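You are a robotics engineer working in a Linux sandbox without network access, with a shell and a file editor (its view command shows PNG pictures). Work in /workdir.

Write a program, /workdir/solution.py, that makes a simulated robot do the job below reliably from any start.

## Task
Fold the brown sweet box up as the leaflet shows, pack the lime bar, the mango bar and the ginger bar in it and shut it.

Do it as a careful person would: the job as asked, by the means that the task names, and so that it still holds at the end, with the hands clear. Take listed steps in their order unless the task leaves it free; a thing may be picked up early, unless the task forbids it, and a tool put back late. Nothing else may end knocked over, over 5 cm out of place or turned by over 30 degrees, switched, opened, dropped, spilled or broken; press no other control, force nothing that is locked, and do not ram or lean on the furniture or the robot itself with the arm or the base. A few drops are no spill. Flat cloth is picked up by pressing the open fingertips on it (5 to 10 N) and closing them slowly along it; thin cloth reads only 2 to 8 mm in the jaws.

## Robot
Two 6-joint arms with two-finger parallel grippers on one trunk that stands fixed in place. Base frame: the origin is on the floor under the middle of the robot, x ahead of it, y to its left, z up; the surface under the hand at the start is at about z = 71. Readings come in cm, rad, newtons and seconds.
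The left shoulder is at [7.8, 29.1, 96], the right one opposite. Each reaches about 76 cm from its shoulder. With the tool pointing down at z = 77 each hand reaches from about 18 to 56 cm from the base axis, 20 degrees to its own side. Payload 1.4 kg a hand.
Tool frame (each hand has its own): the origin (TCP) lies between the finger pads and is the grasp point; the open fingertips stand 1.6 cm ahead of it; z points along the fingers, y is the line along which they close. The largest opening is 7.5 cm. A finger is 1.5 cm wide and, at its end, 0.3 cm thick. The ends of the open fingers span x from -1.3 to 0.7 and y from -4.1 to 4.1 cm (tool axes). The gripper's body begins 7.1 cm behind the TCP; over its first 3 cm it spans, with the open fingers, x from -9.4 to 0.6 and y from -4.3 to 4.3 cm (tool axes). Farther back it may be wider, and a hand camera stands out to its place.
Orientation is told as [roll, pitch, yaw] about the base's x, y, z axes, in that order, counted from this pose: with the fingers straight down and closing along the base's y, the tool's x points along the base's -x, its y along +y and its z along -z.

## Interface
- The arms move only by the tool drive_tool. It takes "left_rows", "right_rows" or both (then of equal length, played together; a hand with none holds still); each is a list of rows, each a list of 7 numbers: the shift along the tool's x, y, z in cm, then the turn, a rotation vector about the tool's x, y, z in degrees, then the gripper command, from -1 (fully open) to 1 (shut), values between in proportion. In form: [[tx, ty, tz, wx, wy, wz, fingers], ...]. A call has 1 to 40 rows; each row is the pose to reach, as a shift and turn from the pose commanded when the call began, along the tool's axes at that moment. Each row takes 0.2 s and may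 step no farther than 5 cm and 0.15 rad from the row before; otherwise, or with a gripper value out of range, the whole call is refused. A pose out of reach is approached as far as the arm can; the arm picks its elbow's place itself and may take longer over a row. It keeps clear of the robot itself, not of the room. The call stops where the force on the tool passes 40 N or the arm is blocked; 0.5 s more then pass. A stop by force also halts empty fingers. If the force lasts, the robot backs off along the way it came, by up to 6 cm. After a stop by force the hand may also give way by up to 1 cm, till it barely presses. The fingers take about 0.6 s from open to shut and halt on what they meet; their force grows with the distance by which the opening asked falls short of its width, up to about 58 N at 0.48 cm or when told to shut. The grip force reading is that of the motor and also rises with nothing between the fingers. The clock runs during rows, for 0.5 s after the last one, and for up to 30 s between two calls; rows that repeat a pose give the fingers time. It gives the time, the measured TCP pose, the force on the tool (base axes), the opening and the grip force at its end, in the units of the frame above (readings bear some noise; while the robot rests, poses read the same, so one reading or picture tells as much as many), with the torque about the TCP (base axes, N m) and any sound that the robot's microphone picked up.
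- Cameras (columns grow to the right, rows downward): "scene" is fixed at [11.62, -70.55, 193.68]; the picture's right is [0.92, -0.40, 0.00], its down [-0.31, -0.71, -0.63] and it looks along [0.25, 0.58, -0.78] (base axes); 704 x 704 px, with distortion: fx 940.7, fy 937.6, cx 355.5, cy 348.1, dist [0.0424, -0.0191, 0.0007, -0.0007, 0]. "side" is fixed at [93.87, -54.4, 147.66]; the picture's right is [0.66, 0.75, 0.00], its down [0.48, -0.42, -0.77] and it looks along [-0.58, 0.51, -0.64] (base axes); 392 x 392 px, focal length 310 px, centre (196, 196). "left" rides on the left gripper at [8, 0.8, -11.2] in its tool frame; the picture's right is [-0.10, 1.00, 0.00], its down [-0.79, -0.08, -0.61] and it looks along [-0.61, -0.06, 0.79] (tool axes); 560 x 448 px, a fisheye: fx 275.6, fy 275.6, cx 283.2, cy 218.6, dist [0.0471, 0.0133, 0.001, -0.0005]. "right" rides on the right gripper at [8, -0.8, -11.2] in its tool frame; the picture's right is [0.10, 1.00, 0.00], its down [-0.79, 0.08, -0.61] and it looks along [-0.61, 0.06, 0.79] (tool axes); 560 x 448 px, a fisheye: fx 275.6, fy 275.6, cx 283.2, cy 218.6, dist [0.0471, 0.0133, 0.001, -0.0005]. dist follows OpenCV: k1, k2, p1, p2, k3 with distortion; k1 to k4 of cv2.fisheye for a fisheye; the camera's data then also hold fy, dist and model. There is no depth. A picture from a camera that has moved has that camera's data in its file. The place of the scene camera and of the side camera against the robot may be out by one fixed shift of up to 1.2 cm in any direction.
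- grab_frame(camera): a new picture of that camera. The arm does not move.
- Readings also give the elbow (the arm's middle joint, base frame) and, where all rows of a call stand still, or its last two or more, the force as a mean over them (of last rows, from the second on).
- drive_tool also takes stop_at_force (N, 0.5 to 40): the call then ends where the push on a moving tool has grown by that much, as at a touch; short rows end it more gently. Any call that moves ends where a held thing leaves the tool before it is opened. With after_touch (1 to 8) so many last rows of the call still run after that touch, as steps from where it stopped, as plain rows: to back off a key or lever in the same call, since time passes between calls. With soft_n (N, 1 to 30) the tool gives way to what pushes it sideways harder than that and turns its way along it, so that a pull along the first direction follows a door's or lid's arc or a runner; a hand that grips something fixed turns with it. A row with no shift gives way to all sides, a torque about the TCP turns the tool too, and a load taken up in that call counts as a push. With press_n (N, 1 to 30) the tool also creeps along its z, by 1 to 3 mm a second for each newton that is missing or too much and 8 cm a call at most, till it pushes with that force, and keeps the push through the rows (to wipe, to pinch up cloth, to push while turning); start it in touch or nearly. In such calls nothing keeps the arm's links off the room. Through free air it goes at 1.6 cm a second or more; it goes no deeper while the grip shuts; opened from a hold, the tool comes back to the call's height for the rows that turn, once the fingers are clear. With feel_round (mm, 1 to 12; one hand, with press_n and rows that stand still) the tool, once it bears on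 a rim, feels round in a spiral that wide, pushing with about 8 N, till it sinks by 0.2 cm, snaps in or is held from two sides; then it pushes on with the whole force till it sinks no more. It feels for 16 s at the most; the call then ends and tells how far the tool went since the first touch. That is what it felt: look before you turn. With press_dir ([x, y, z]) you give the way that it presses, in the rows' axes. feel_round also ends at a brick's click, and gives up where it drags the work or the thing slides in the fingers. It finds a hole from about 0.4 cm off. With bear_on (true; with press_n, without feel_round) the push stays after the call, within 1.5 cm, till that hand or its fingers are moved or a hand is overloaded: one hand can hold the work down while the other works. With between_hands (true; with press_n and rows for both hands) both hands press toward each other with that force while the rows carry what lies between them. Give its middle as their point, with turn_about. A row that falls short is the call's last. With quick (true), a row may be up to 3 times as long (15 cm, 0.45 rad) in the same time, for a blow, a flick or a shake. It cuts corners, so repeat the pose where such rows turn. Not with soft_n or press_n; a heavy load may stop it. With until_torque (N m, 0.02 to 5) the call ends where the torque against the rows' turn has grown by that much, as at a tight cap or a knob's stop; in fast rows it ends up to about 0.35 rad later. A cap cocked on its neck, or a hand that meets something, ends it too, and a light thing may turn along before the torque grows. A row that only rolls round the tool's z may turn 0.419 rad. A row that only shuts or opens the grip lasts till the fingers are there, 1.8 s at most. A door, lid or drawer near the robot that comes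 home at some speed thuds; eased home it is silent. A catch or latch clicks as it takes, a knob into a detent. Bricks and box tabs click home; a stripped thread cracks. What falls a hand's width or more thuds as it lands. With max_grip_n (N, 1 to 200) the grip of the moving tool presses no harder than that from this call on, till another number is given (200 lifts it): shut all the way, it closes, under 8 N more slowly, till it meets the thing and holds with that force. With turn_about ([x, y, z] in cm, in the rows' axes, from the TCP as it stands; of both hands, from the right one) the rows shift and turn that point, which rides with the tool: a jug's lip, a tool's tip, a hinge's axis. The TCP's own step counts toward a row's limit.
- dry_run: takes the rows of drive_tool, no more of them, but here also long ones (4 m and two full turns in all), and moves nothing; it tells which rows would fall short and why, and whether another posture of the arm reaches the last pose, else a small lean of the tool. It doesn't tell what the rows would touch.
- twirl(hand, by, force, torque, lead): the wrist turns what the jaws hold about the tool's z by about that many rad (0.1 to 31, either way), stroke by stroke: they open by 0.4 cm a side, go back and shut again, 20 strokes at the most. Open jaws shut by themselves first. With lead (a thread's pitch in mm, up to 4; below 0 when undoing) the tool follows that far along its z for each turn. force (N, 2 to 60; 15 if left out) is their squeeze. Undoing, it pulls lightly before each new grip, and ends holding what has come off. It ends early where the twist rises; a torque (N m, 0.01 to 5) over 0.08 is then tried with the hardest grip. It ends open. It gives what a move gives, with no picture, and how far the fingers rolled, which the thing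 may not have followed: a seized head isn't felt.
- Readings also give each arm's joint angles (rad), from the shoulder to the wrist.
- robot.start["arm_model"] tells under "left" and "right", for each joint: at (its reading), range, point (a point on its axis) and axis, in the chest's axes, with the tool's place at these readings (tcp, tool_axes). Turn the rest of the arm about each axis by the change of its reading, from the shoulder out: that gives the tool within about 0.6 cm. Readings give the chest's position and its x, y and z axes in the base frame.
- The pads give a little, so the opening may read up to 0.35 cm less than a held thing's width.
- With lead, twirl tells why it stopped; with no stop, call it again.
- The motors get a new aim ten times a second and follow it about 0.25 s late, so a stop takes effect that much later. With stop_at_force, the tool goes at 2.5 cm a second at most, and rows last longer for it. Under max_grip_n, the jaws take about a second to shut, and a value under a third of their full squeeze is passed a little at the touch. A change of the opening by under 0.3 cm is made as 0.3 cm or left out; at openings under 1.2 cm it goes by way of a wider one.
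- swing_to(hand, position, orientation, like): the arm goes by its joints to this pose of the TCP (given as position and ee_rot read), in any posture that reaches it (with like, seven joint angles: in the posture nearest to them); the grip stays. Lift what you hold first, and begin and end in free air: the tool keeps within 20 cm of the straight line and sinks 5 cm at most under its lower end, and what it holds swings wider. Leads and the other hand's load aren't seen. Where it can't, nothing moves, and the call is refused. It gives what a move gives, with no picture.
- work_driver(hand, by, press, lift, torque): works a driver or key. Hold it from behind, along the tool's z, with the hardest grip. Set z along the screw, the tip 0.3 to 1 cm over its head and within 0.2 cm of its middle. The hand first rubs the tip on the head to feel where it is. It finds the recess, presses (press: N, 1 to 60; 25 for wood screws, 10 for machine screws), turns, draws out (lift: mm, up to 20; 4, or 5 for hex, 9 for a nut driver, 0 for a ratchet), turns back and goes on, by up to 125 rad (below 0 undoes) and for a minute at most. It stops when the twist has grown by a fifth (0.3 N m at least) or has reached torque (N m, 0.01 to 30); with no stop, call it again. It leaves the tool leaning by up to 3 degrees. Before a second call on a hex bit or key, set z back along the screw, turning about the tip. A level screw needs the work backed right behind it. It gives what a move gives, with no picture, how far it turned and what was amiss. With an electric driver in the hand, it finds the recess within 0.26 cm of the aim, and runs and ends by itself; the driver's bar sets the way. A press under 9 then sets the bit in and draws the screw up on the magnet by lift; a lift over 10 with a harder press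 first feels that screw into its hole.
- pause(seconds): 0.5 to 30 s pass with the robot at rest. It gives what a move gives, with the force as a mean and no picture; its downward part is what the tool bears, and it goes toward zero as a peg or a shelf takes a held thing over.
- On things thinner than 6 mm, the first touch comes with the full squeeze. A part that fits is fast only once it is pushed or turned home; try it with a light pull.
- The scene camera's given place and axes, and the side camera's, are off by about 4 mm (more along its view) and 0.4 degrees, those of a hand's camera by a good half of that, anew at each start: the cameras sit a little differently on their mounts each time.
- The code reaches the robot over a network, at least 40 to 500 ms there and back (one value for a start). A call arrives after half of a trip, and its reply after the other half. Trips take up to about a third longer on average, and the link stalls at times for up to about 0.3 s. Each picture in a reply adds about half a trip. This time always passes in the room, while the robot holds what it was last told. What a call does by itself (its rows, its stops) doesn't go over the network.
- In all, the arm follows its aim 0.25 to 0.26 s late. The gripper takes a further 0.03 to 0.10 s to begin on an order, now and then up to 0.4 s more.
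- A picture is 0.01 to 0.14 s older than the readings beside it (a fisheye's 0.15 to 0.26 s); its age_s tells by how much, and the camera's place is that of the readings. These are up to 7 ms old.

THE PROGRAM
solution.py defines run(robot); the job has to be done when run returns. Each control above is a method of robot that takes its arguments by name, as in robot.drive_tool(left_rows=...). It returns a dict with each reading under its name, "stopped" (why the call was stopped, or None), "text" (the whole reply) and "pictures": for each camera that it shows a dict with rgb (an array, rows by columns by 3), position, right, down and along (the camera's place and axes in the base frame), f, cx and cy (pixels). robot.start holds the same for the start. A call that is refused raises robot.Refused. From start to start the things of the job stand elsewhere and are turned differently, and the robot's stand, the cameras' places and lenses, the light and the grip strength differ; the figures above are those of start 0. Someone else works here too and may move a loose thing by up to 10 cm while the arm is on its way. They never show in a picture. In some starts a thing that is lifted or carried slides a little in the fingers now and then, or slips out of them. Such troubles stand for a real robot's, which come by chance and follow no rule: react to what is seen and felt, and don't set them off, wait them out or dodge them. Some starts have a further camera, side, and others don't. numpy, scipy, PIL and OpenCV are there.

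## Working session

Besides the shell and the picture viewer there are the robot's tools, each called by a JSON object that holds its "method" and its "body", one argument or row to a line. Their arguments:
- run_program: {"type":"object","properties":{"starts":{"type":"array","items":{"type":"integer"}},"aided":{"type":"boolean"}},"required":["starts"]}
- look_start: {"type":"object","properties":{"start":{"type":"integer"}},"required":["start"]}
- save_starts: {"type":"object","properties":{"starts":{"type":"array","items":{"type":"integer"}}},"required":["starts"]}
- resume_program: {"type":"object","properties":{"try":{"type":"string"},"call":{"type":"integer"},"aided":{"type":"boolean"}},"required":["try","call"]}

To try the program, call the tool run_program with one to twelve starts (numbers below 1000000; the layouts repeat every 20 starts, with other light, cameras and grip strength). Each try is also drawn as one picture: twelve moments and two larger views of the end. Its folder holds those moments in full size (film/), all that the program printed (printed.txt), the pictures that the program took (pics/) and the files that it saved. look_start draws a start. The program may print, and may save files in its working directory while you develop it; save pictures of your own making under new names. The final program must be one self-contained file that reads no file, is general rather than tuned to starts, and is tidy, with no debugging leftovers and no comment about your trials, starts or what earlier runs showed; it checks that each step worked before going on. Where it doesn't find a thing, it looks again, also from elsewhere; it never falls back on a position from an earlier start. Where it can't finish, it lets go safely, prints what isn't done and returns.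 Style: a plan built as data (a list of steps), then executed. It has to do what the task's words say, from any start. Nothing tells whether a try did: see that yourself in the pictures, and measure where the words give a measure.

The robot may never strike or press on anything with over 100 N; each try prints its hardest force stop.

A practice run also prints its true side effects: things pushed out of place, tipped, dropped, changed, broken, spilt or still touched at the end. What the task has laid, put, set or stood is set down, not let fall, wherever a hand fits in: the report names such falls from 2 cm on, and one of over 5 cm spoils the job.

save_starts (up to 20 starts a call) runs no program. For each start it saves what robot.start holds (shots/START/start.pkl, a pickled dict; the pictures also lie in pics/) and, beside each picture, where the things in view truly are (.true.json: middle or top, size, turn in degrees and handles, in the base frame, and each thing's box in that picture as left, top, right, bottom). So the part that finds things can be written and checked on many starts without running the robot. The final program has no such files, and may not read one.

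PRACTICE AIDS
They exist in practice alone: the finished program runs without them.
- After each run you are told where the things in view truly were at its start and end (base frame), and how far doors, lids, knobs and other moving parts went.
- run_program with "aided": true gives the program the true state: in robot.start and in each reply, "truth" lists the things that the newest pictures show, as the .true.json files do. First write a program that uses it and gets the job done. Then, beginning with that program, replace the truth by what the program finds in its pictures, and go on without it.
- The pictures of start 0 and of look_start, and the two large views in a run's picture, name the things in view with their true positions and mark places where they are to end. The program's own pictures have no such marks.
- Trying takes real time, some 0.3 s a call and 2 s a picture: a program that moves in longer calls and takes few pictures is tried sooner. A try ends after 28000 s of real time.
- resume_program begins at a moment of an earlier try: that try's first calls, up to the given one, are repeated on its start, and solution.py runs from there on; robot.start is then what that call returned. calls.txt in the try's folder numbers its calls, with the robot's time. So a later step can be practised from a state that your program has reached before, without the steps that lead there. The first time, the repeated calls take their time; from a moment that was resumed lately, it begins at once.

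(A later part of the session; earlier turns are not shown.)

```bash
cd /workdir; python3 dev/sum.py 074 2>&1 | tail -60
```

```text
074_start1 find 9 W1, side 701 W1 S1, side2 60, iw 140, far 190 W1 S1, far2 60, surv 13, lbe 36, rbe 25, lfe 84, rfe 25, up 69, lift 32, raise 25, nudge 63, roll 136, rwing 163, lwing 236, flap 152, liftlid 47, back 31, lime 45, mango 38, ginger 40, shut 128, >done t=2552 real s 3209
      [side] the left side does not stay folded
074_start5 find 8 W1, side 236 S1, side2 59, iw 107, far 212, far2 39, surv 13, lbe 41 S1, rbe 45, lfe 56, rfe 26, up 152, lift 30, raise 45, nudge 65, roll 142, rwing 155, lwing 183, flap 253 N5, liftlid 46 W1, back 31, lime 48 W1 N2, mango 39 W1 N1, ginger 38 N1, >shut t=2071 W21 N23 real s 3333
      [up] the right hand cannot reach [42.  6. 74.]
      [flap] the box does not stay where it is seen
      [shut] the box does not stay where it is seen
      [shut] the box does not stay where it is seen
      [shut] the lid does not stay shut
      [shut] GAVE UP at shut
074_start7 find 9 W1, side 226 S1, side2 60, iw 140, far 183, far2 40, surv 15, lbe 40, rbe 24, lfe 54, rfe 27, up 71, lift 38 W1, raise 26, nudge 65, roll 272 S1, rwing 247 W2 S1, lwing 254, flap 157, liftlid 49, back 31, lime 48 N1 R1, mango 71 N1, ginger 42, >shut t=2192 W8 N23 real s 3620
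      [shut] the box is not to be seen
      [shut] the box is not to be seen
      [shut] the lid does not stay shut
      [shut] GAVE UP at shut
074_start8 find 10 W1, side 342 S3, side2 68, iw 121, far 187, far2 46, surv 17, lbe 40, rbe 27, lfe 91 R2, rfe 28, up 81, lift 36 W1, raise 54, nudge 71, roll 156 S1, rwing 206, lwing 197, flap 160, liftlid 53, back 35, lime 59 N1, mango 48 N1, ginger 47 N1, shut 134, >done t=2316 real s 2994
074_start10 find 9 W1, side 223 S1, side2 61, iw 108, far 215, far2 40, surv 14 W1, lbe 60 S1, rbe 25, lfe 55, rfe 24, up 70, lift 36, raise 55, nudge 62, roll 138, rwing 209, lwing 216, flap 176, liftlid 70, back 31, lime 55, mango 42, ginger 44, >shut t=2038 W8 N17 real s 3090
      [shut] the box is not to be seen
      [shut] the box does not stay where it is seen
      [shut] the box is not to be seen
      [shut] GAVE UP at shut
074_start12 find 10 W1, side 225, side2 66, iw 119, far 223 W1 N1, far2 46, surv 15, lbe 39, rbe 52, lfe 90, rfe 29, >up t=914 real s 1766
      [up] the inner wall does not stay folded
      [up] the inner wall does not stay folded
      [up] the inner wall does not stay folded
      [up] GAVE UP at up
074_start13 find 9 W1, side 351 W1 S2, side2 70, iw 126, far 221, far2 57 W1 S1, surv 37, lbe 52 S2, rbe 26, lfe 60, rfe 28, up 90, lift 37, raise 53, nudge 75, roll 158, rwing 195, lwing 244, flap 170, liftlid 52, back 34, lime 60 W2 N2 R1, mango 51 W1 N1, >ginger t=2259 W6 N14 real s 3254
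      [ginger] the ginger bar is not in the box
      [ginger] the ginger bar is not to be seen
      [ginger] the ginger bar is not to be seen
      [ginger] GAVE UP at ginger
074_start14 find 11 W1, side 276, side2 69, iw 120, far 316 S2, far2 44, surv 17, lbe 41, rbe 56, lfe 58, rfe 28, >up t=1036 real s 1869
      [up] the inner wall does not stay folded
      [up] the inner wall does not stay folded
      [up] the inner wall does not stay folded
      [up] GAVE UP at up
074_start15 find 10 W1, side 290 S1, side2 62, iw 111, far 167 W1, far2 42, surv 13, lbe 36, rbe 25, lfe 60, rfe 26, up 70, lift 31, raise 66, nudge 63 W1, roll 265 S1 R27, rwing 229, lwing 210, flap 185, liftlid 47, back 33, lime 48 W1, mango 74 W2 N3, ginger 42 N1, >shut t=2206 W4 N16 real s 3387
      [shut] the box is not to be seen
      [shut] the box does not stay where it is seen
      [shut] the box does not stay where it is seen
      [shut] GAVE UP at shut
074_start16 find 7 W1, side 183 W1, side2 61, iw 140, far 156, far2 41, surv 15, lbe 65, rbe 24, lfe 54, rfe 24, up 69, lift 32, raise 25, nudge 62, roll 150 R5, rwing 304 S1, lwing 200, flap 142, liftlid 47, back 30, lime 50 W2 N2 R1, mango 41 N1, ginger 59 N4, >shut t=1983 W9 N12 S2 R1 real s 3292
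      [shut] the lid does not stay shut
      [shut] the lid does not stay shut
      [shut] the lid does not stay shut
      [shut] GAVE UP at shut
074_start17 find 9 W1, side 318 S3, side2 65, iw 83, far 233, far2 42, surv 14, lbe 48 S2, rbe 50, lfe 60, rfe 26, up 73, lift 34, raise 26, nudge 64, roll 148, rwing 331, lwing 234, flap 187, liftlid 51, back 32, lime 56 W1 N2, mango 45 N2, ginger 153 N6, >shut t=2385 W3 N21 real s 3551
      [shut] the box is not to be seen
      [shut] the box is not to be seen
      [shut] the box does not stay where it is seen
      [shut] GAVE UP at shut
074_start18 find 7 W1, side 234 S1, side2 62, iw 74, far 163, far2 41, surv 15, lbe 36, >rbe t=634 real s 1263
      [rbe] the right back ear does not stay folded
      [rbe] the right back ear does not stay folded
      [rbe] the right back ear does not stay folded
      [rbe] GAVE UP at rbe
```

```bash
cd /workdir; for s in 1 10; do echo "--- $s"; sed -n '/^== shut/,$p' runs/074_start$s/out.txt | head -42 | cut -c1-230; done
```

```text
--- 1
== shut @1310 t=2423.9
  #1314 r 0.80/214 box 42.9 10.5 -14 err(-1.6 -0.4 0.1 -0 t0)
  #1318 l 0.74/91 box 42.9 10.5 -14 err(-1.6 -0.4 0.1 -0 t0)
      force [ 0.01 -0.89 -2.85] miss [-0.    0.08  0.04]    #1322 true {'bw': 90.5, 'lid': 60.6, 'lbe': 90.0, 'rbe': 90.0}
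  #1325 r 0.59/94 box 42.7 10.3 -14 err(-1.8 -0.4 0.1 -0 t0) lbe 84/90 rbe 86/90 bw 89/90 lid 62/61
      force [-0.36  0.02 -0.38] miss [-0.22 -0.07 -0.01]    #1327 true {'lbe': 90.0, 'rbe': 90.0}
      force [-0.51 -0.94 -1.86] miss [-0.05  0.01  0.18]    #1328 true {'lbe': 90.0, 'rbe': 90.0}
      force [-0.82 -0.41  0.21] miss [-0.01 -0.02  0.18]    #1330 true {'lf': 65.3, 'lbe': 89.9, 'rbe': 89.9}
      force [-0.3  -0.62  0.51] miss [0.34 0.11 0.1 ]    #1334 true {'lf': 65.0, 'lbe': 90.0, 'rbe': 90.0}
      force [-0.68  1.72 -0.86] miss [ 0.04 -0.03 -0.15]    #1335 true {'lf': 72.8, 'lbe': 89.8, 'rbe': 89.8}
      force [ 0.12 -1.04  0.8 ] miss [-0.17  0.06  0.01]    #1338 true {'lf': 75.0, 'lbe': 89.5}
      force [-0.17  1.92 -1.06] miss [ 0.03 -0.36 -0.26]    #1342 true {'lf': 91.8, 'lbe': 89.4}
      force [-0.37 -2.15  0.81] miss [-0.21  0.02 -0.02]    #1343 true {'lf': 91.6, 'lbe': 89.4}
      force [-0.56  2.23 -1.05] miss [ 0.03 -0.02  0.04]    #1346 true {'lf': 98.0, 'lbe': 89.4}
      force [-1.03 -2.17  0.57] miss [-0.15  0.05 -0.11]    #1348 true {'lf': 97.9, 'lbe': 89.3}
      force [-0.34  2.26 -0.89] miss [ 0.14 -0.07 -0.09]    #1349 true {'lf': 99.4, 'lbe': 89.3}
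      force [-0.95 -2.24 -1.26] miss [-0.11  0.06 -0.03]    #1352 true {'lf': 98.5, 'lid': 67.0, 'lbe': 89.3}
      force [-0.25  2.32 -0.32] miss [ 0.08 -0.03  0.06]    #1353 true {'lf': 99.7, 'lid': 67.1, 'lbe': 89.3}
      force [-0.84 -2.32 -1.9 ] miss [-0.09  0.01 -0.17]    #1354 true {'lf': 99.3, 'lid': 68.4, 'lbe': 89.3}
      force [-0.18  2.34 -0.7 ] miss [-0.07 -0.12 -0.16]    #1356 true {'lf': 101.0, 'lid': 68.5, 'lbe': 89.3}
      force [-0.75 -2.39 -2.26] miss [-0.05 -0.04 -0.07]    #1357 true {'lf': 97.9, 'lbe': 89.2, 'lid': 73.9}
      force [ 0.02  2.61 -0.83] miss [ 0.08 -0.06 -0.16]    #1358 true {'lf': 97.5, 'lbe': 89.2, 'lid': 74.7}
      force [-0.7  -2.46 -2.46] miss [-0.03 -0.06 -0.02]    #1359 true {'lf': 96.1, 'lbe': 89.2, 'lid': 77.6}
      force [-0.48 -2.25 -4.04] miss [ 0.1  -0.16  0.12]    #1360 true {'lf': 92.0, 'lbe': 89.3, 'lid': 82.3}
  #1366 r 0.70/116 box 43.1 10.5 -13 err(-1.2 -0.2 0.1 -0 t0) lbe 84/89 rbe 86/89 bw 84/86 lid 86/82 lf 94~5/92
  #1370 r 0.68/141 box 43.0 10.4 -13 err(-1.3 -0.3 0.0 -0 t0)
    pressed r tip [-0.01 -4.59  4.51] z [ 0.    0.7  -0.72] dq [ 0.   0.4 -0.   0.3  0.6  0.2] gap 0.0
    #1371 true {'lf': 85.9, 'lid': 93.8}
  #1377 r 0.81/128 box 42.8 10.4 -13 err(-1.5 -0.3 0.1 -0 t0) bw 87 lid 88/95 lf 87/85 llw 91/97
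  #1380 r 0.73/121 box 42.8 10.5 -13 err(-1.5 -0.2 0.0 -0 t0) lid 87/95 llw 91/97
    pressed r tip [-0.3  -5.06  4.33] z [-0.01  0.68 -0.73] dq [-0.1  0.1  0.1  2.   0.7 -0.1] gap 0.0
    #1381 true {'lid': 95.3, 'llw': 96.6}
  #1387 r 0.74/148 box 42.6 10.5 -14 err(-1.7 -0.3 0.0 -1 t0) lid 89/95 llw 88/97
== done @1389 t=2552.0
--- 10
== shut @1062 t=2037.7
  #1066 r 0.69/215 box 41.5 11.2 -14 err(0.2 -0.1 -0.1 0 t0) iw 102/97
  #1070 l 0.68/90 box 41.5 11.1 -14 err(0.2 -0.2 -0.1 0 t0) iw 102/97
      force [ 0.05  0.11 -2.47] miss [ 0.08  0.19 -0.07]    #1074 true {'iw': 97.4, 'bw': 90.5, 'lid': 57.6, 'lbe': 90.0}
  #1077 r NOT SEEN 0.49/104 box 41.5 11.1 -14 err(0.4 0.3 -0.1 0 t0) lbe 85/90 iw 102/97 bw 89/90 lid 63~6/58
      force [-0.03  2.19 -1.66] miss [-0.    0.08  0.08]    #1080 true {'lf': 75.0, 'lbe': 89.6, 'iw': 97.4}
      force [-0.02 -0.17 -1.92] miss [0.1  0.01 0.14]    #1081 true {'lf': 75.0, 'lbe': 89.6, 'iw': 97.4}
      force [-0.41  1.27  0.83] miss [0.01 0.04 0.27]    #1085 true {'lf': 81.7, 'lbe': 89.4, 'iw': 97.4}
      force [-0.2  -0.93 -1.06] miss [ 0.09 -0.05  0.21]    #1086 true {'lf': 81.7, 'lbe': 89.4, 'iw': 97.4}
      force [ 0.03  3.06 -1.29] miss [ 0.03 -0.18 -0.08]    #1090 true {'lf': 89.8, 'lbe': 89.2, 'iw': 97.4}
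      force [-0.39 -1.36 -0.26] miss [0.13 0.09 0.15]    #1091 true {'lf': 89.1, 'lbe': 89.2, 'iw': 97.4}
      force [-0.08  2.62 -1.28] miss [ 0.04 -0.14  0.03]    #1094 true {'lf': 96.2, 'bw': 83.8, 'lid': 68.2, 'lbe': 89.0, 'iw': 97.4}
      force [-0.5  -1.39  0.23] miss [0.15 0.22 0.03]    #1096 true {'lf': 96.2, 'bw': 83.7, 'lid': 67.8, 'lbe': 89.0, 'iw': 97.4}
      force [ 0.03  3.52 -1.42] miss [ 0.09 -0.17 -0.11]    #1098 true {'lf': 105.7, 'bw': 83.6, 'lid': 67.7, 'lbe': 89.0, 'iw': 97.4}
      force [-0.46 -1.66  0.14] miss [0.14 0.22 0.01]    #1099 true {'lf': 105.7, 'bw': 83.6, 'lid': 67.7, 'lbe': 89.0, 'iw': 97.4}
      force [ 0.27  2.82 -0.7 ] miss [ 0.16 -0.14  0.01]    #1100 true {'lf': 105.9, 'bw': 83.6, 'lid': 67.7, 'lbe': 89.0, 'iw': 97.4}
      force [ 0.57 -0.91 -1.56] miss [0.12 0.16 0.11]    #1104 true {'lf': 106.2, 'bw': 84.2, 'lid': 70.1, 'lbe': 89.1, 'iw': 97.4}
      force [ 0.46  2.91 -0.7 ] miss [ 0.1  -0.08 -0.14]    #1105 true {'lf': 104.8, 'bw': 84.2, 'lid': 70.1, 'lbe': 89.1, 'iw': 97.4}
      force [ 0.76 -0.78 -2.02] miss [ 0.08  0.12 -0.  ]    #1107 true {'lf': 104.7, 'bw': 84.5, 'lbe': 89.1, 'lid': 71.4, 'iw': 97.4}
      force [ 0.46  3.01 -0.57] miss [-0.02 -0.04 -0.08]    #1108 true {'lf': 104.3, 'bw': 84.5, 'iw': 97.4, 'lbe': 89.1, 'lid': 71.4}
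      force [ 0.95 -0.72 -2.58] miss [ 0.04  0.13 -0.14]    #1109 true {'lf': 104.2, 'bw': 84.7, 'iw': 97.4, 'lbe': 89.1, 'lid': 72.5}
      force [ 0.33  2.94 -0.28] miss [-0.1  -0.05 -0.06]    #1110 true {'lf': 102.6, 'bw': 84.7, 'iw': 97.4, 'lbe': 89.1, 'lid': 72.5}
      force [ 1.77 -3.2  -5.66] miss [ 0.    0.15 -0.26]    #1114 true {'lf': 102.2, 'bw': 84.8, 'iw': 97.4, 'lbe': 89.1, 'lid': 72.7}
      force [ 1.74 -4.66 -8.53] miss [-0.09  0.2  -0.54]    #1118 true {'lf': 100.9, 'bw': 84.9, 'iw': 97.4, 'lbe': 89.1, 'lid': 73.4}
  #1124 r 0.65/89 box 41.4 10.5 -13 err(0.2 -0.3 -0.1 1 t0) iw 102/97 bw 85~3/63 lid 82~6/52 lf 94~5/53
  #1126 r 0.64/89 box 41.4 10.5 -13 err(0.2 -0.3 -0.1 1 t0) iw 102/97 bw 85~3/63 lid 82~40/52 lf 94~5/53
  #1130 r 0.55/99 box 41.4 10.5 -13 err(0.2 -0.3 -0.1 1 t0) iw 102/97 lid 82~6/45 lf 94~5/53
    pressed r tip [-0.24 -5.15  4.28] z [-0.    0.69 -0.73] dq [-0.2  0.   0.7  1.1  0.6 -0.6] gap 0.0
    #1131 true {'iw': 97.4, 'bw': 50.8}
  #1137 r 0.70/106 box 41.4 10.5 -13 err(0.2 -0.3 -0.1 1 t0) iw 102/97 lid 92~5 lf 87/53
  #1139 r 0.65/180 box 41.4 10.5 -14 err(0.2 -0.3 -0.1 0 t0) iw 102/97 lid -23 lf 86/53
  #1143 r NOT SEEN 0.50/167 box 41.4 10.5 -14 err(0.2 -0.3 -0.1 0 t0) iw 102/97
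  #1146 r NOT SEEN 0.44/153 box 41.4 10.5 -14 err(0.2 -0.3 -0.1 0 t0) iw 102/97 lid -23/45 lf 86/53
  #1149 r NOT SEEN 0.45/136 box 41.4 10.5 -14 err(0.2 -0.3 -0.1 0 t0) iw 102/97 lid -23/45 lf 86/53
  #1152 r NOT SEEN 0.49/154 box 41.4 10.5 -14 err(0.2 -0.3 -0.1 0 t0) iw 102/97 lid -23/45 lf 86/53
  #1155 r NOT SEEN 0.46/139 box 41.4 10.5 -14 err(0.2 -0.3 -0.1 0 t0) iw 102/97 lid -23/45 lf 86/53
shut the box: the box is not to be seen
  #1159 l 0.51/163 box 41.3 10.8 -13 err(0.1 -0.0 -0.1 1 t0) iw 102/97 bw 93/51 lid -22/45 lf 84~2/53
  #1164 r 0.58/193 box 41.3 10.7 -13 err(0.1 -0.1 -0.1 1 t0) iw 102/97
  #1168 l NOT SEEN WIDE 0.43/130 box 41.3 10.7 -13 err(0.1 -0.1 -0.1 1 t0) iw 102/97 lid -21/45 lf 81/53
  #1171 l WIDE 0.63/148 box 41.3 10.5 -13 err(0.1 -0.3 -0.1 1 t0) iw 102/97 lid -20/45 lf 82/53
  #1174 l NOT SEEN 0.38/129 box 41.3 10.5 -13 err(0.1 -0.3 -0.1 1 t0) iw 102/97 lid -20/45 lf 82/53
```

```bash
cd /workdir; cat dev/harness.py; cat dev/mock.py | head -60
```

```text
# ================= dev harness
import pickle, base64, time, zlib
np.set_printoptions(precision=2, suppress=True, linewidth=170)
class Proxy:
    def __init__(s, robot, n0):
        s.tried = -99; s.r, s.n, s.log, s.start, s.Refused, s.truth = robot, n0, [], robot.start, robot.Refused, robot.start.get('truth')
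    def __getattr__(s, name):
        f = getattr(s.r, name)
        def call(**k):
            r = f(**k); s.n += 1; s.t = r.get('time_s')
            if r.get('truth'): s.truth = r['truth']
            s.log.append((s.n, name, k, {a: b for a, b in r.items() if a not in ('pictures', 'text')}))
            odd = [f'{a}={str(r[a])[:90]}' for a in r if not a.startswith(('left_', 'right_', 'chest')) and a not in ('stopped', 'text', 'time_s', 'truth', 'pictures', 'taken') and 'allow' not in a and 'stop' not in a and 'head' not in a]
            if r.get('stopped') or odd: print(f'   #{s.n}', (r.get('stopped') or '').replace('; the commanded pose is now the measured one', '').replace('stopped in ', 'STOP '), *odd)
            return r
        return call
def short(n): return ''.join(w[0] for w in n.split()) if ' ' in n else n
def truth_of(rig): return {t['name'].replace('brown sweet box', '').strip(): t for t in rig.robot.truth or []}
LOOKS = []
_update = World.update
def _upd(self, hand, picture):
    rig = RIG[0]; rob = rig.robot
    LOOKS.append((rob.n, hand, pickle.dumps(self), rob.truth))
    _fit = World.fit; got = []
    def fit(s, h, v): got.append(_fit(s, h, v)); return got[-1]
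    World.fit = fit
    try: ok = _update(self, hand, picture)
    finally: World.fit = _fit
    f, moved = got[-1]; T = truth_of(rig); b = T.get(''); out = []
    for n in BLANK.names[1:]:
        a, t = self.angle(n), T.get(n, {}).get('now')
        if abs(a) > 2 or (t and abs(t) > 2):
            if VERBOSE or self.doubt(n) > 4 or (t is not None and abs(t - a) > 3.5) or abs(a - LAST.get(n, 0)) > 3:
                out.append(f"{short(n)} {a:.0f}" + (f"~{self.doubt(n):.0f}" if self.doubt(n) > 2 else '') + (f"/{t:.0f}" if t is not None else ''))
        LAST[n] = a
    e = '' if not b else f" err({self.x[0]-b['centre'][0]:.1f} {self.x[1]-b['centre'][1]:.1f} {self.x[2]-b['centre'][2]:.1f} {self.yaw-b['yaw']:.0f} t{b.get('tilt')})"
    print(f"  #{rob.n} {hand[0]} {'' if ok else 'NOT SEEN '}{'WIDE ' if moved else ''}{f.share:.2f}/{f.seen:.0f} box {self.x[0]:.1f} {self.x[1]:.1f} {self.yaw:.0f}{e}", *out)
    return ok
World.update = _upd
RIG, LAST, VERBOSE, SNAPS = [None], {}, False, {}
def snap(rig, name):
    r = rig.take(rig.robot.pause(seconds=0.5)); rob = rig.robot; rig.robot = None; rig.view = None; rig.place = None
    SNAPS[rob.n] = (name, pickle.dumps(rig.__dict__), [r['time_s'], *r['left_position'], *r['right_position']]); rig.robot = rob
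    print(f'== {name} @{rob.n} t={r["time_s"]}')
    finish()
FROM = None
def begin(robot):
    global FROM
    r = robot.start
    if r.get('time_s', 0) > 0.1:
        key = np.array([r['time_s'], *r['left_position'], *r['right_position']])
        n, FROM, k, blob = min(STATES, key=lambda s: np.abs(key - s[2]).sum()); print('resumed', FROM, n, 'mismatch', np.abs(key - k).max().round(2))
        rig = Rig.__new__(Rig); rig.__dict__.update(Loader(io.BytesIO(zlib.decompress(base64.b64decode(blob)))).load()); rig.robot = Proxy(robot, n)
        rig.__dict__.setdefault('holds', {}); rig.__dict__.setdefault('packed', []); rig.__dict__.setdefault('clicks', 0); rig.world.__dict__.setdefault('locked', np.zeros(14, bool))
        for a in rig.arms.values(): a.__dict__.setdefault('adrift', False); a.__dict__.setdefault('carried', None)
    else: rig = Rig(Proxy(robot, 0))
    RIG[0] = rig; return rig
import io, sys, types
class Loader(pickle.Unpickler):
    def find_class(s, m, n): return globals()[n] if n in ('Arm', 'World', 'Way', 'Rig') else super().find_class(m, n)
_m = types.ModuleType('boxdev'); sys.modules['boxdev'] = _m
for _c in (Arm, World, Way, Rig): _c.__module__ = 'boxdev'; setattr(_m, _c.__name__, _c)
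def finish():
    pickle.dump(dict(log=RIG[0].robot.log, looks=LOOKS, snaps=SNAPS, moves=MOVES), open('dev.pkl', 'wb'))
MOVES = []
_move = Rig.move
def _mv(self, hand, ways, *a, **k):
    arm = self.arms[hand]; q0, c0 = arm.q.copy(), arm.command.copy(); r = _move(self, hand, ways, *a, **k)
    MOVES.append(dict(n=self.robot.n, hand=hand, q0=q0, c0=c0, q=arm.q.copy(), c=arm.command.copy(), aim=arm.aim.copy(), load=arm.load.copy(), g=arm.weight(arm.q), ok=r)); return r
Rig.move = _mv
def where(rig, hand, tag=''):
    tip, R = rig.arms[hand].pose(); w = rig.world; a = rig.arms[hand]
    print(f'    {tag} {hand[0]} tip', w.local(tip), 'z', R[:, 2] @ w.axes, 'dq', np.degrees(a.q - a.aim).round(1), 'gap', a.opening)
def run(robot):
    import contextlib, traceback
    with open('out.txt', 'w', buffering=1) as f, contextlib.redirect_stdout(f):
        rig = begin(robot)
        try: main(rig)
        except Exception: traceback.print_exc(limit=-3, file=f)
        finally: finish()
def peek(rig, hand, *panels):
    T = truth_of(rig)
    if any(p not in T for p in panels) and rig.robot.truth and getattr(rig.robot, 'tried', -99) < rig.robot.n - 12: rig.picture(hand); rig.robot.tried = rig.robot.n; T = truth_of(rig)
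    print(f'    #{rig.robot.n} true', {short(n): t['now'] for n, t in T.items() if abs(t.get('now', 0)) > 1.5 and (n in panels or abs(t['now'] - rig.world.angle(n)) > 4)})
def tell(rig,hand,panel,tag=''):
    T=truth_of(rig); a=rig.arms[hand]; tip,R=a.pose(); w=rig.world; i=BLANK.index[panel]
    out=w.axes@BLANK.out[i]; o=w.at(*BLANK.pivot[i]); c=R[:,1]*np.sign(R[:,1]@out)
    inner,outer=tip-c*a.opening/2-o,tip+c*a.opening/2-o
    r=[l for l in rig.robot.log if hand+'_gripper_force' in l[3]][-1][3]
    print(f"   #{rig.robot.n} {np.round(tag,2) if not isinstance(tag,str) else tag} tilt {np.degrees(np.arcsin(c[2])):.1f} in {inner@out:.2f} gap {a.opening:.2f} G {r[hand+'_gripper_force']} a {T.get(panel,{}).get('now')}")
# kinematic dry test of planning code (no pictures): returns a rig with the box at a pose
exec(open('/workdir/dev/lib.py').read())
class FakeRobot:
    def __init__(s,st): s.start=load_start(st)
def where(*a): pass
peek=tell=where
def put(rig,h,way):
    arm=rig.arms[h]; true,aim,load,_=arm.plan(way,arm.seed(way.tip)); arm.q=arm.aim=aim; arm.load=load; arm.command=aim+load/STIFFNESS; arm.gap=arm.opening=way.gap
    full=0.01*arm.jacobian(true).T@way.wrench(); z=way.R[:,2]; w=rig.world
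    return f"{h[0]} at {w.local(way.tip).round(1)} tilt {np.degrees(np.arccos(-z[2])):.0f} az {heading(z)-w.yaw:.0f} x {heading(way.R[:,0])-w.yaw:.0f} q {np.degrees(true).round()} cap {np.linalg.norm(load)/(np.linalg.norm(full)+1e-9):.2f}"
def fake(st=1,x=48,y=18,yaw=-6,**ang):
    rig=Rig(FakeRobot(st)); rig.world.x[:4]=x,y,73.15,np.radians(yaw)
    for k,v in ang.items(): rig.world.expect(k.replace('_',' '),v,1)
    for h in HANDS:
        arm=rig.arms[h]; az=25*np.sign(arm.points[0,1]); put(rig,h,Way(np.r_[arm.points[0,:2]+24*np.array([cos(az),sin(az)]),96],leaning(az,0,0),7))
    rig.approach=lambda h,plan,done=lambda:False: None if done() else plan(); rig.look=lambda h: True
    def move(h,ways,*a,**k): rig.said=put(rig,h,ways[-1]); return True
    rig.move=move; rig.wait=lambda s:0
    return rig
def why(rig,hand,ways,coming=None):
    arm=rig.arms[hand]; other=rig.arms[OTHER[hand]].room(coming); q=arm.seed(ways[0].tip); worst={}
    for k,way in enumerate(ways):
        q,aim,load,miss=arm.plan(way,q); c=aim+load/STIFFNESS; room=np.minimum(np.minimum(aim,c)-arm.range[:,0],arm.range[:,1]-np.maximum(aim,c)); b=arm.balls(q,c)
        ap=np.linalg.norm(b[:,None,:3]-other[:,:3],axis=2)-b[:,None,3]-other[:,3]
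        for n,v in ((f'J{room.argmin()+1}',room.min()),('miss',0.2-miss),('J4stop',WRIST_STOP-q[3]),('elbow',(min(aim[2],c[2])-0.35)/2),('beam',(b[:10,0]-b[:10,3]).min()/40-0.35),('apart',(ap.min()-1)/25)):
            if v<worst.get(n,(0.12,))[0]: worst[n]=(v,k)
    return ' '.join(f'{n}={v:.2f}@{k}' for n,(v,k) in worst.items()) or 'ok'
def verbose(n=8):
    def choose(self,hand,options,what,coming=None):
        print('   ',what,' | '.join(why(self,hand,o[0],coming) for o in options[:n])); return CH(self,hand,options,what,coming)
    Rig.choose=choose if n else CH
CH=Rig.choose
def snapped(run,step,st=1):
    d=load_run(run); n,(name,blob,key)=[(n,s) for n,s in d['snaps'].items() if s[0]==step][0]
    r=fake(st); D=unp(blob); D.pop('robot'); r.__dict__.update(D); r.world.__dict__.setdefault('locked',np.zeros(14,bool)); return r
```

```bash
cd /workdir; cat src/d_fit.py
```

```text
# ---------------------------------------------------------------- fitting the box to a picture

class View:
    """A picture of a hand camera. Points are given in the camera's axes."""

    def __init__(self, picture, covers=()):
        self.picture = picture
        self.rgb = cv2.GaussianBlur(picture['rgb'].astype(np.float32), (0, 0), 0.7)
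        red, green, blue = cv2.split(cv2.GaussianBlur(self.rgb, (0, 0), 0.8) + 3)
        warm, yellow = np.log(red / green), np.log(green / blue)
        card = (warm > 0.02) & (warm < 0.42) & (yellow > 0.17) & (yellow > 0.95 * warm)
        level = np.percentile(red[card], 70) if card.sum() > 2000 else 150
        blocked = (red < 0.42 * level) & (yellow + warm < 0.4) | (red < 0.2 * level)
        self.card = (card & (red > 0.2 * level)).astype(np.float32)
        self.open = np.ones_like(red)
        for points in covers:
            ahead = points[unit(points)[:, 2] > 0.15]
            if len(ahead) > 2:
                cv2.fillConvexPoly(self.open, cv2.convexHull(self.project(ahead).astype(np.int32)), 0)
        self.free = self.open * ~blocked
        self.tan, self.hue = ((self.rgb[..., 1] - k * self.rgb[..., 2]).clip(0) + 0.07 * level for k in (0.55, 0.88))
        self.chroma = ((green + 3) ** 2 / (red + 3) / (blue + 3)) ** 1.2

    def project(self, points):
        p, k = self.picture, self.picture['dist']
        radius = np.hypot(points[..., 0], points[..., 1]) + 1e-9
        angle = np.arctan2(radius, points[..., 2]).clip(0, 1.45)
        a2 = angle * angle
        scale = angle * (1 + a2 * (k[0] + a2 * (k[1] + a2 * (k[2] + a2 * k[3])))) / radius
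        return points[..., :2] * scale[..., None] * (p['f'], p.get('fy', p['f'])) + (p['cx'], p['cy'])

    def rays(self, pixels):
        p, k = self.picture, self.picture['dist']
        flat = (pixels - (p['cx'], p['cy'])) / (p['f'], p.get('fy', p['f']))
        angles = np.linspace(0, 1.45, 100)
        angle = np.interp(np.linalg.norm(flat, axis=1), angles * np.polyval([*k[3::-1], 1], angles ** 2), angles)
        return np.column_stack([unit(flat) * np.sin(angle)[:, None], np.cos(angle)])

    @staticmethod
    def read(image, pixels):
        flat = pixels.reshape(len(pixels), -1, 2).astype(np.float32)
        return cv2.remap(image, flat, None, cv2.INTER_LINEAR).reshape(pixels.shape[:-1])


class Edges:
    """The edges of the box that a view should show.

    Faces that look up are bright and upright ones mostly dark, which tells the sense of most steps across them.
    """

    def __init__(self, view, R0, t0, angles, panels=None):
        B = BLANK
        R, t = B.fold(R0, t0, angles)
        side = -np.sign(np.einsum('ki,ki->k', R[:, :, 2], t))
        faces = R[:, :, 2] * side[:, None]
        light = (faces @ R0[:, 2]).clip(0, 1)
        pick = np.arange(len(B.owner)) if panels is None else np.flatnonzero(panels[B.owner])
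        owner, crease, parent = B.owner[pick], B.crease[pick], B.parent[B.owner[pick]]
        middle = np.einsum('nij,nj->ni', R[owner], B.points[pick]) + t[owner]
        out, face = np.einsum('nij,nj->ni', R[owner], B.normals[pick]), faces[owner]
        along = cross(out, face)
        aside = unit(cross(middle, along))
        aside *= np.sign((aside * (out - 0.05 * face)).sum(1))[:, None]
        face_seen, cut_seen = (aside * out).sum(1), -(aside * face).sum(1) * ~crease
        fold = crease & (side[parent] == side[owner])
        corner = (face + faces[parent]) / (1 + (face * faces[parent]).sum(1)).clip(0.5)[:, None]
        near = middle + HALF_CARD * np.where(fold[:, None], corner, np.where(crease[:, None], aside, face))
        far = np.where(crease[:, None], near, middle - HALF_CARD * face)
        ahead, met = (part.reshape(3, -1) for part in B.depth(
            R, t, np.vstack([near - 0.1 * aside, near + 0.4 * aside, far + 0.15 * aside]), np.tile(owner, 3)))
        own, rim, behind = light[owner], 0.75 * (out @ R0[:, 2]).clip(0, 1), np.where(np.isinf(ahead), 0.2, light[met])
        cut, alone = cut_seen > 0.25, np.isinf(ahead[1]) & (np.isinf(ahead[2]) | ~crease)
        first = (ahead[0] < 0.3) & (face_seen > 0.08) & ((ahead[1] < 0.3) | fold & (met[1] == parent))
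        first &= cut | alone | (np.abs(own - behind[1]) > 0.45) & np.isfinite(ahead[1]) & (fold | (ahead[0] < 0))
        second = (cut_seen > 0.4) & (ahead[2] < -0.3) & (np.isfinite(ahead[2]) | (own < 0.45))
        points = np.vstack([near, far])
        pixels = view.project(points)
        shown = np.r_[first, second] & (np.abs(pixels - (280, 224)) < (274, 218)).all(1) & (unit(points)[:, 2] > 0.5)
        keep, step = np.flatnonzero(shown) % len(pick), np.r_[own - np.where(cut, rim, behind[1]), rim - behind[2]][shown]
        self.outline = np.r_[alone & ((own >= 0.45) | (cut_seen <= 0.4)), np.isinf(ahead[2])][shown]
        self.sure = self.outline | np.r_[~cut, np.zeros(len(pick), bool)][shown]
        self.signed, self.edge = np.abs(step) > 0.25, np.r_[B.edge[pick], 200 + B.edge[pick]][shown]
        self.points, self.pixels, self.owner = points[shown], pixels[shown], owner[keep]
        self.aside = aside[keep] * np.where(self.outline | (step > -0.25), 1, -1)[:, None]
        self.signed &= ~self.outline | (step > 0)
        self.along = (view.project(self.points + 0.02 * along[keep]) - self.pixels) / 0.02
        self.normal = unit(self.along[:, ::-1] * (1, -1))
        scale = ((view.project(self.points + 0.02 * self.aside) - self.pixels) * self.normal).sum(1) / 0.02
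        self.normal *= np.sign(scale)[:, None]
        self.scale = np.abs(scale)
        self.weight = np.minimum(1, np.linalg.norm(self.along, axis=1) / 8)
        self.view, self.R, self.t = view, R, t

    def jacobian(self):
        """Pixels across each edge for a shift and a turn of the box, in its axes, and for each crease."""
        B, R, t = BLANK, self.R, self.t
        force = self.aside * self.scale[:, None]
        axes = np.einsum('kij,kj->ki', R, B.axis)[1:]
        pivots = (np.einsum('kij,kj->ki', R, B.pivot) + t)[1:]
        moment = cross(self.points, force)
        creases = (moment @ axes.T - force @ cross(axes, pivots).T) * B.below[1:, self.owner].T
        return np.hstack([force @ R[0], cross(self.points - t[0], force) @ R[0], creases])

    def search(self, image, reach, count=4):
        """The strongest steps across each edge: their offsets and strengths, and whether the edge is in sight."""
        view, offsets = self.view, np.arange(-2 * reach - 6, 2 * reach + 11) / 2
        line = self.pixels[:, None] + offsets[:, None] * self.normal[:, None]
        tan = sum(view.read(image, line + k * self.along[:, None]) for k in (-0.2, -0.1, 0, 0.1, 0.2))
        card, free = view.read(view.card, line), view.read(view.free, line)
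        inner, outer = tan[:, 3:-11], tan[:, 7:-7]
        rise = np.where(self.signed[:, None] | (image is not view.tan), inner - outer, np.abs(inner - outer))
        step = rise / (inner + outer + 1e-3)
        before, here, after = rise[:, :-2], rise[:, 1:-1], rise[:, 2:]
        strength = ((step[:, 1:-1] - 0.025) / 0.09).clip(0, 1.3) * (here >= before) * (here > after)
        strength *= card[:, 1:-15] * np.maximum(free[:, 15:-1], free[:, 12:-4])
        place = offsets[6:-10] + 0.25 * (before - after) / np.minimum(before - 2 * here + after, -1e-6)
        best = np.argsort(-strength * (1 - 0.3 * np.abs(offsets[6:-10]) / reach), 1)[:, :count]
        middle = 2 * reach + 6
        in_sight = free[:, middle - 5] * np.maximum(free[:, middle + 9], free[:, middle + 6]) > 0.5
        strength = np.take_along_axis(strength, best, 1)
        return np.take_along_axis(place, best, 1) * (strength > 0), strength, in_sight

    def support(self, width=1.3):
        """How well the picture bears out each edge, from 0 to 1, and whether it is in sight."""
        if len(self.pixels) == 0:
            return np.zeros(0), np.zeros(0, bool)
        support = 0
        for image in (self.view.tan, self.view.hue, self.view.chroma):
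            place, strength, in_sight = self.search(image, 4, 2)
            support = np.maximum(support, (strength.clip(0, 1) * np.exp(-0.5 * (place / width) ** 2)).max(1))
        return support, in_sight

    def score(self, width=1.3):
        if len(self.pixels) == 0:
            return 0.0
        support, in_sight = self.support(width)
        card_beyond = self.view.read(self.view.card, self.pixels + 5 * self.normal)
        merit = np.where(self.outline, support - 0.35 - 0.5 * card_beyond, 0.6 * (support - 0.25))
        return float((self.weight * in_sight * merit).sum())


class Fit:
    """The box in a view. Its unknowns are a shift, a turn and the creases' angles, counted from a first guess."""

    def __init__(self, view, R0, t0, angles, spread):
        self.view, self.R0, self.t0, self.angles0 = view, R0, t0, angles
        self.spread, self.prior = spread, np.linalg.inv(spread)
        self.x = np.zeros(len(spread))
        self.information = np.zeros_like(spread)

    def state(self, x=None):
        x = self.x if x is None else x
        return self.R0 @ exp_rot(x[3:6]), self.t0 + self.R0 @ x[:3], self.angles0 + np.r_[0, np.degrees(x[6:])]

    def edges(self, x=None, panels=None):
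        return Edges(self.view, *self.state(x), panels)

    def refine(self, spread, panels=None, tries=1):
        """Pulls the edges onto the steps that lie within the given spread, from several beginnings."""
        edges = self.edges(panels=panels)
        if len(edges.pixels) < 10:
            return
        J = edges.jacobian()
        wide = np.sqrt(np.einsum('ni,ij,nj->n', J, spread, J))
        reach = int(np.clip(2.5 * np.percentile(wide, 85), 4, 40))
        by_light, by_colour = edges.search(self.view.tan, reach), edges.search(self.view.chroma, reach, 2)
        place = np.hstack([by_light[0], by_colour[0]])
        strength = np.hstack([by_light[1], 0.5 * by_colour[1] * edges.outline[:, None]])
        share = edges.weight / (1 + np.bincount(edges.edge)[edges.edge] / 5)
        noise = 0.25 + 0.015 * edges.scale
        d = np.random.default_rng(0).standard_normal((tries, len(spread))) @ np.linalg.cholesky(spread).T
        d[0] = 0
        first = np.clip(np.median(wide) / (2 if tries > 1 else 1), 1.5, 7)
        for width in np.r_[np.geomspace(first, 1.0, 7), 0.8]:
            miss = place - (d @ J.T)[..., None]
            liking = strength * np.exp(-0.5 * (miss / width) ** 2)
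            miss = np.take_along_axis(miss, liking.argmax(2)[..., None], 2)[..., 0]
            liking = liking.max(2).clip(0, 1)
            w = liking * share / (noise ** 2 + (width - 0.8) ** 2)
            information = (J.T * w[:, None]) @ J
            pull = (w * miss) @ J - (self.x + d) @ self.prior
            d += np.linalg.solve(information + self.prior, pull[..., None])[..., 0]
        cost = np.einsum('mi,ij,mj->m', self.x + d, self.prior, self.x + d)
        best = np.argmax(liking @ edges.weight - 0.5 * cost)
        self.x, self.information = self.x + d[best], information[best]

    def left_over(self):
        return np.linalg.inv(self.information + self.prior)

    def swing(self, panel):
        """Tries all likely angles of one crease. Tells whether one of them stands out."""
        k = 5 + panel
        sigma, angles = np.sqrt(self.spread[k, k]), np.radians(np.arange(-21, 180, 1.5) - self.angles0[panel])
        angles, expected = angles[np.abs(angles) < 4 * sigma], self.edges(panels=BLANK.below[panel])
        if expected.weight @ expected.support()[1] < 3:
            return False
        merits = np.array([self.edges(np.r_[self.x[:k], angle, self.x[k + 1:]], BLANK.below[panel]).score(1.8)
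                           for angle in angles]) - 0.4 * (angles / sigma) ** 2
        best = np.argmax(merits)
        clear = merits[best] > merits[np.abs(angles - angles[best]) > 0.14].max(initial=0) + 1.5
        self.x[k] = angles[best] if clear else 0
        return clear

    def places(self):
        """The likeliest places of the box on the table, far round the first guess."""
        edges = self.edges()
        R, t, angles = self.state()
        flat_R, flat_t = BLANK.fold(np.eye(3), np.zeros(3), angles)
        pick = np.flatnonzero(~BLANK.crease | (angles[BLANK.owner] > 30))[::3]
        owner = BLANK.owner[pick]
        points = np.einsum('nij,nj->ni', flat_R[owner], BLANK.points[pick]) + flat_t[owner]
        along = np.einsum('nij,nj->ni', flat_R[owner], cross(EZ, BLANK.normals[pick]))
        shifts = np.array([(x, y, 0) for x in np.arange(-14, 14.1) for y in np.arange(-14, 14.1)])
        tan, found = cv2.GaussianBlur(self.view.tan * (0.7 + 0.3 * self.view.card), (0, 0), 1.5), []
        for yaw in np.arange(-44, 45, 4.0):
            Q = R @ turn(EZ, yaw)
            aside = unit(cross(points @ Q.T + t, along @ Q.T))
            aside *= np.sign((aside * (np.einsum('nij,nj->ni', flat_R[owner], BLANK.normals[pick]) @ Q.T)).sum(1))[:, None]
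            outline = np.isinf(BLANK.depth(Q @ flat_R, flat_t @ Q.T + t, points @ Q.T + t + 0.8 * aside, -1)[0])
            where = (points @ Q.T)[outline] + (t + shifts @ R.T)[:, None]
            inner, outer = (self.view.project(where + k * aside[outline]) for k in (-0.8, 0.8))
            a, b = self.view.read(tan, inner), self.view.read(tan, outer)
            step = np.tanh(8 * (a - b) / (a + b + 1e-3))
            in_sight = self.view.read(self.view.free, inner) * self.view.read(self.view.free, outer)
            score = (in_sight * (np.minimum(step, self.view.read(self.view.card, inner)) - 0.3)).sum(1)
            found += [(score[i], np.r_[shifts[i], 0, 0, np.radians(yaw)]) for i in np.argsort(-score)[:3]]
        best = []
        for _, x in sorted(found, key=lambda item: -item[0]):
            if len(best) < 4 and all(np.abs((x - y) * (1, 1, 1, 1, 1, 16)).max() > 1.5 for y in best):
                best.append(x)
        return best

    def solve(self):
        """Fits the panels that are well known first, then finds the others. Gives the share of the outline seen."""
        loose = [i for i in range(1, len(BLANK.names)) if self.spread[5 + i, 5 + i] > np.radians(4) ** 2]
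        firm = ~BLANK.below[loose].any(0)
        self.refine(self.spread, firm, tries=40)
        if loose:
            self.refine(4 * self.left_over(), firm)
        found = {panel: self.swing(panel) for panel in loose + (loose if len(loose) > 1 else [])}
        known = ~BLANK.below[[panel for panel in loose if not found[panel]]].any(0)
        near = self.left_over() * 4
        near = np.linalg.inv(np.linalg.inv(near) + np.diag([0] * 6 + [np.radians(2.5) ** -2] * (len(near) - 6)))
        self.refine(near, known, tries=12)
        self.refine(self.left_over(), known)
        edges = self.edges(panels=known)
        support, in_sight = edges.support()
        weight = edges.weight * in_sight * np.where(edges.outline, 1, edges.sure * (0.25 + 0.5 * support))
        self.seen, self.share = weight.sum(), (weight * support).sum() / (weight.sum() + 5)
        self.merit = (weight * (support - 0.4)).sum()
        return self
```

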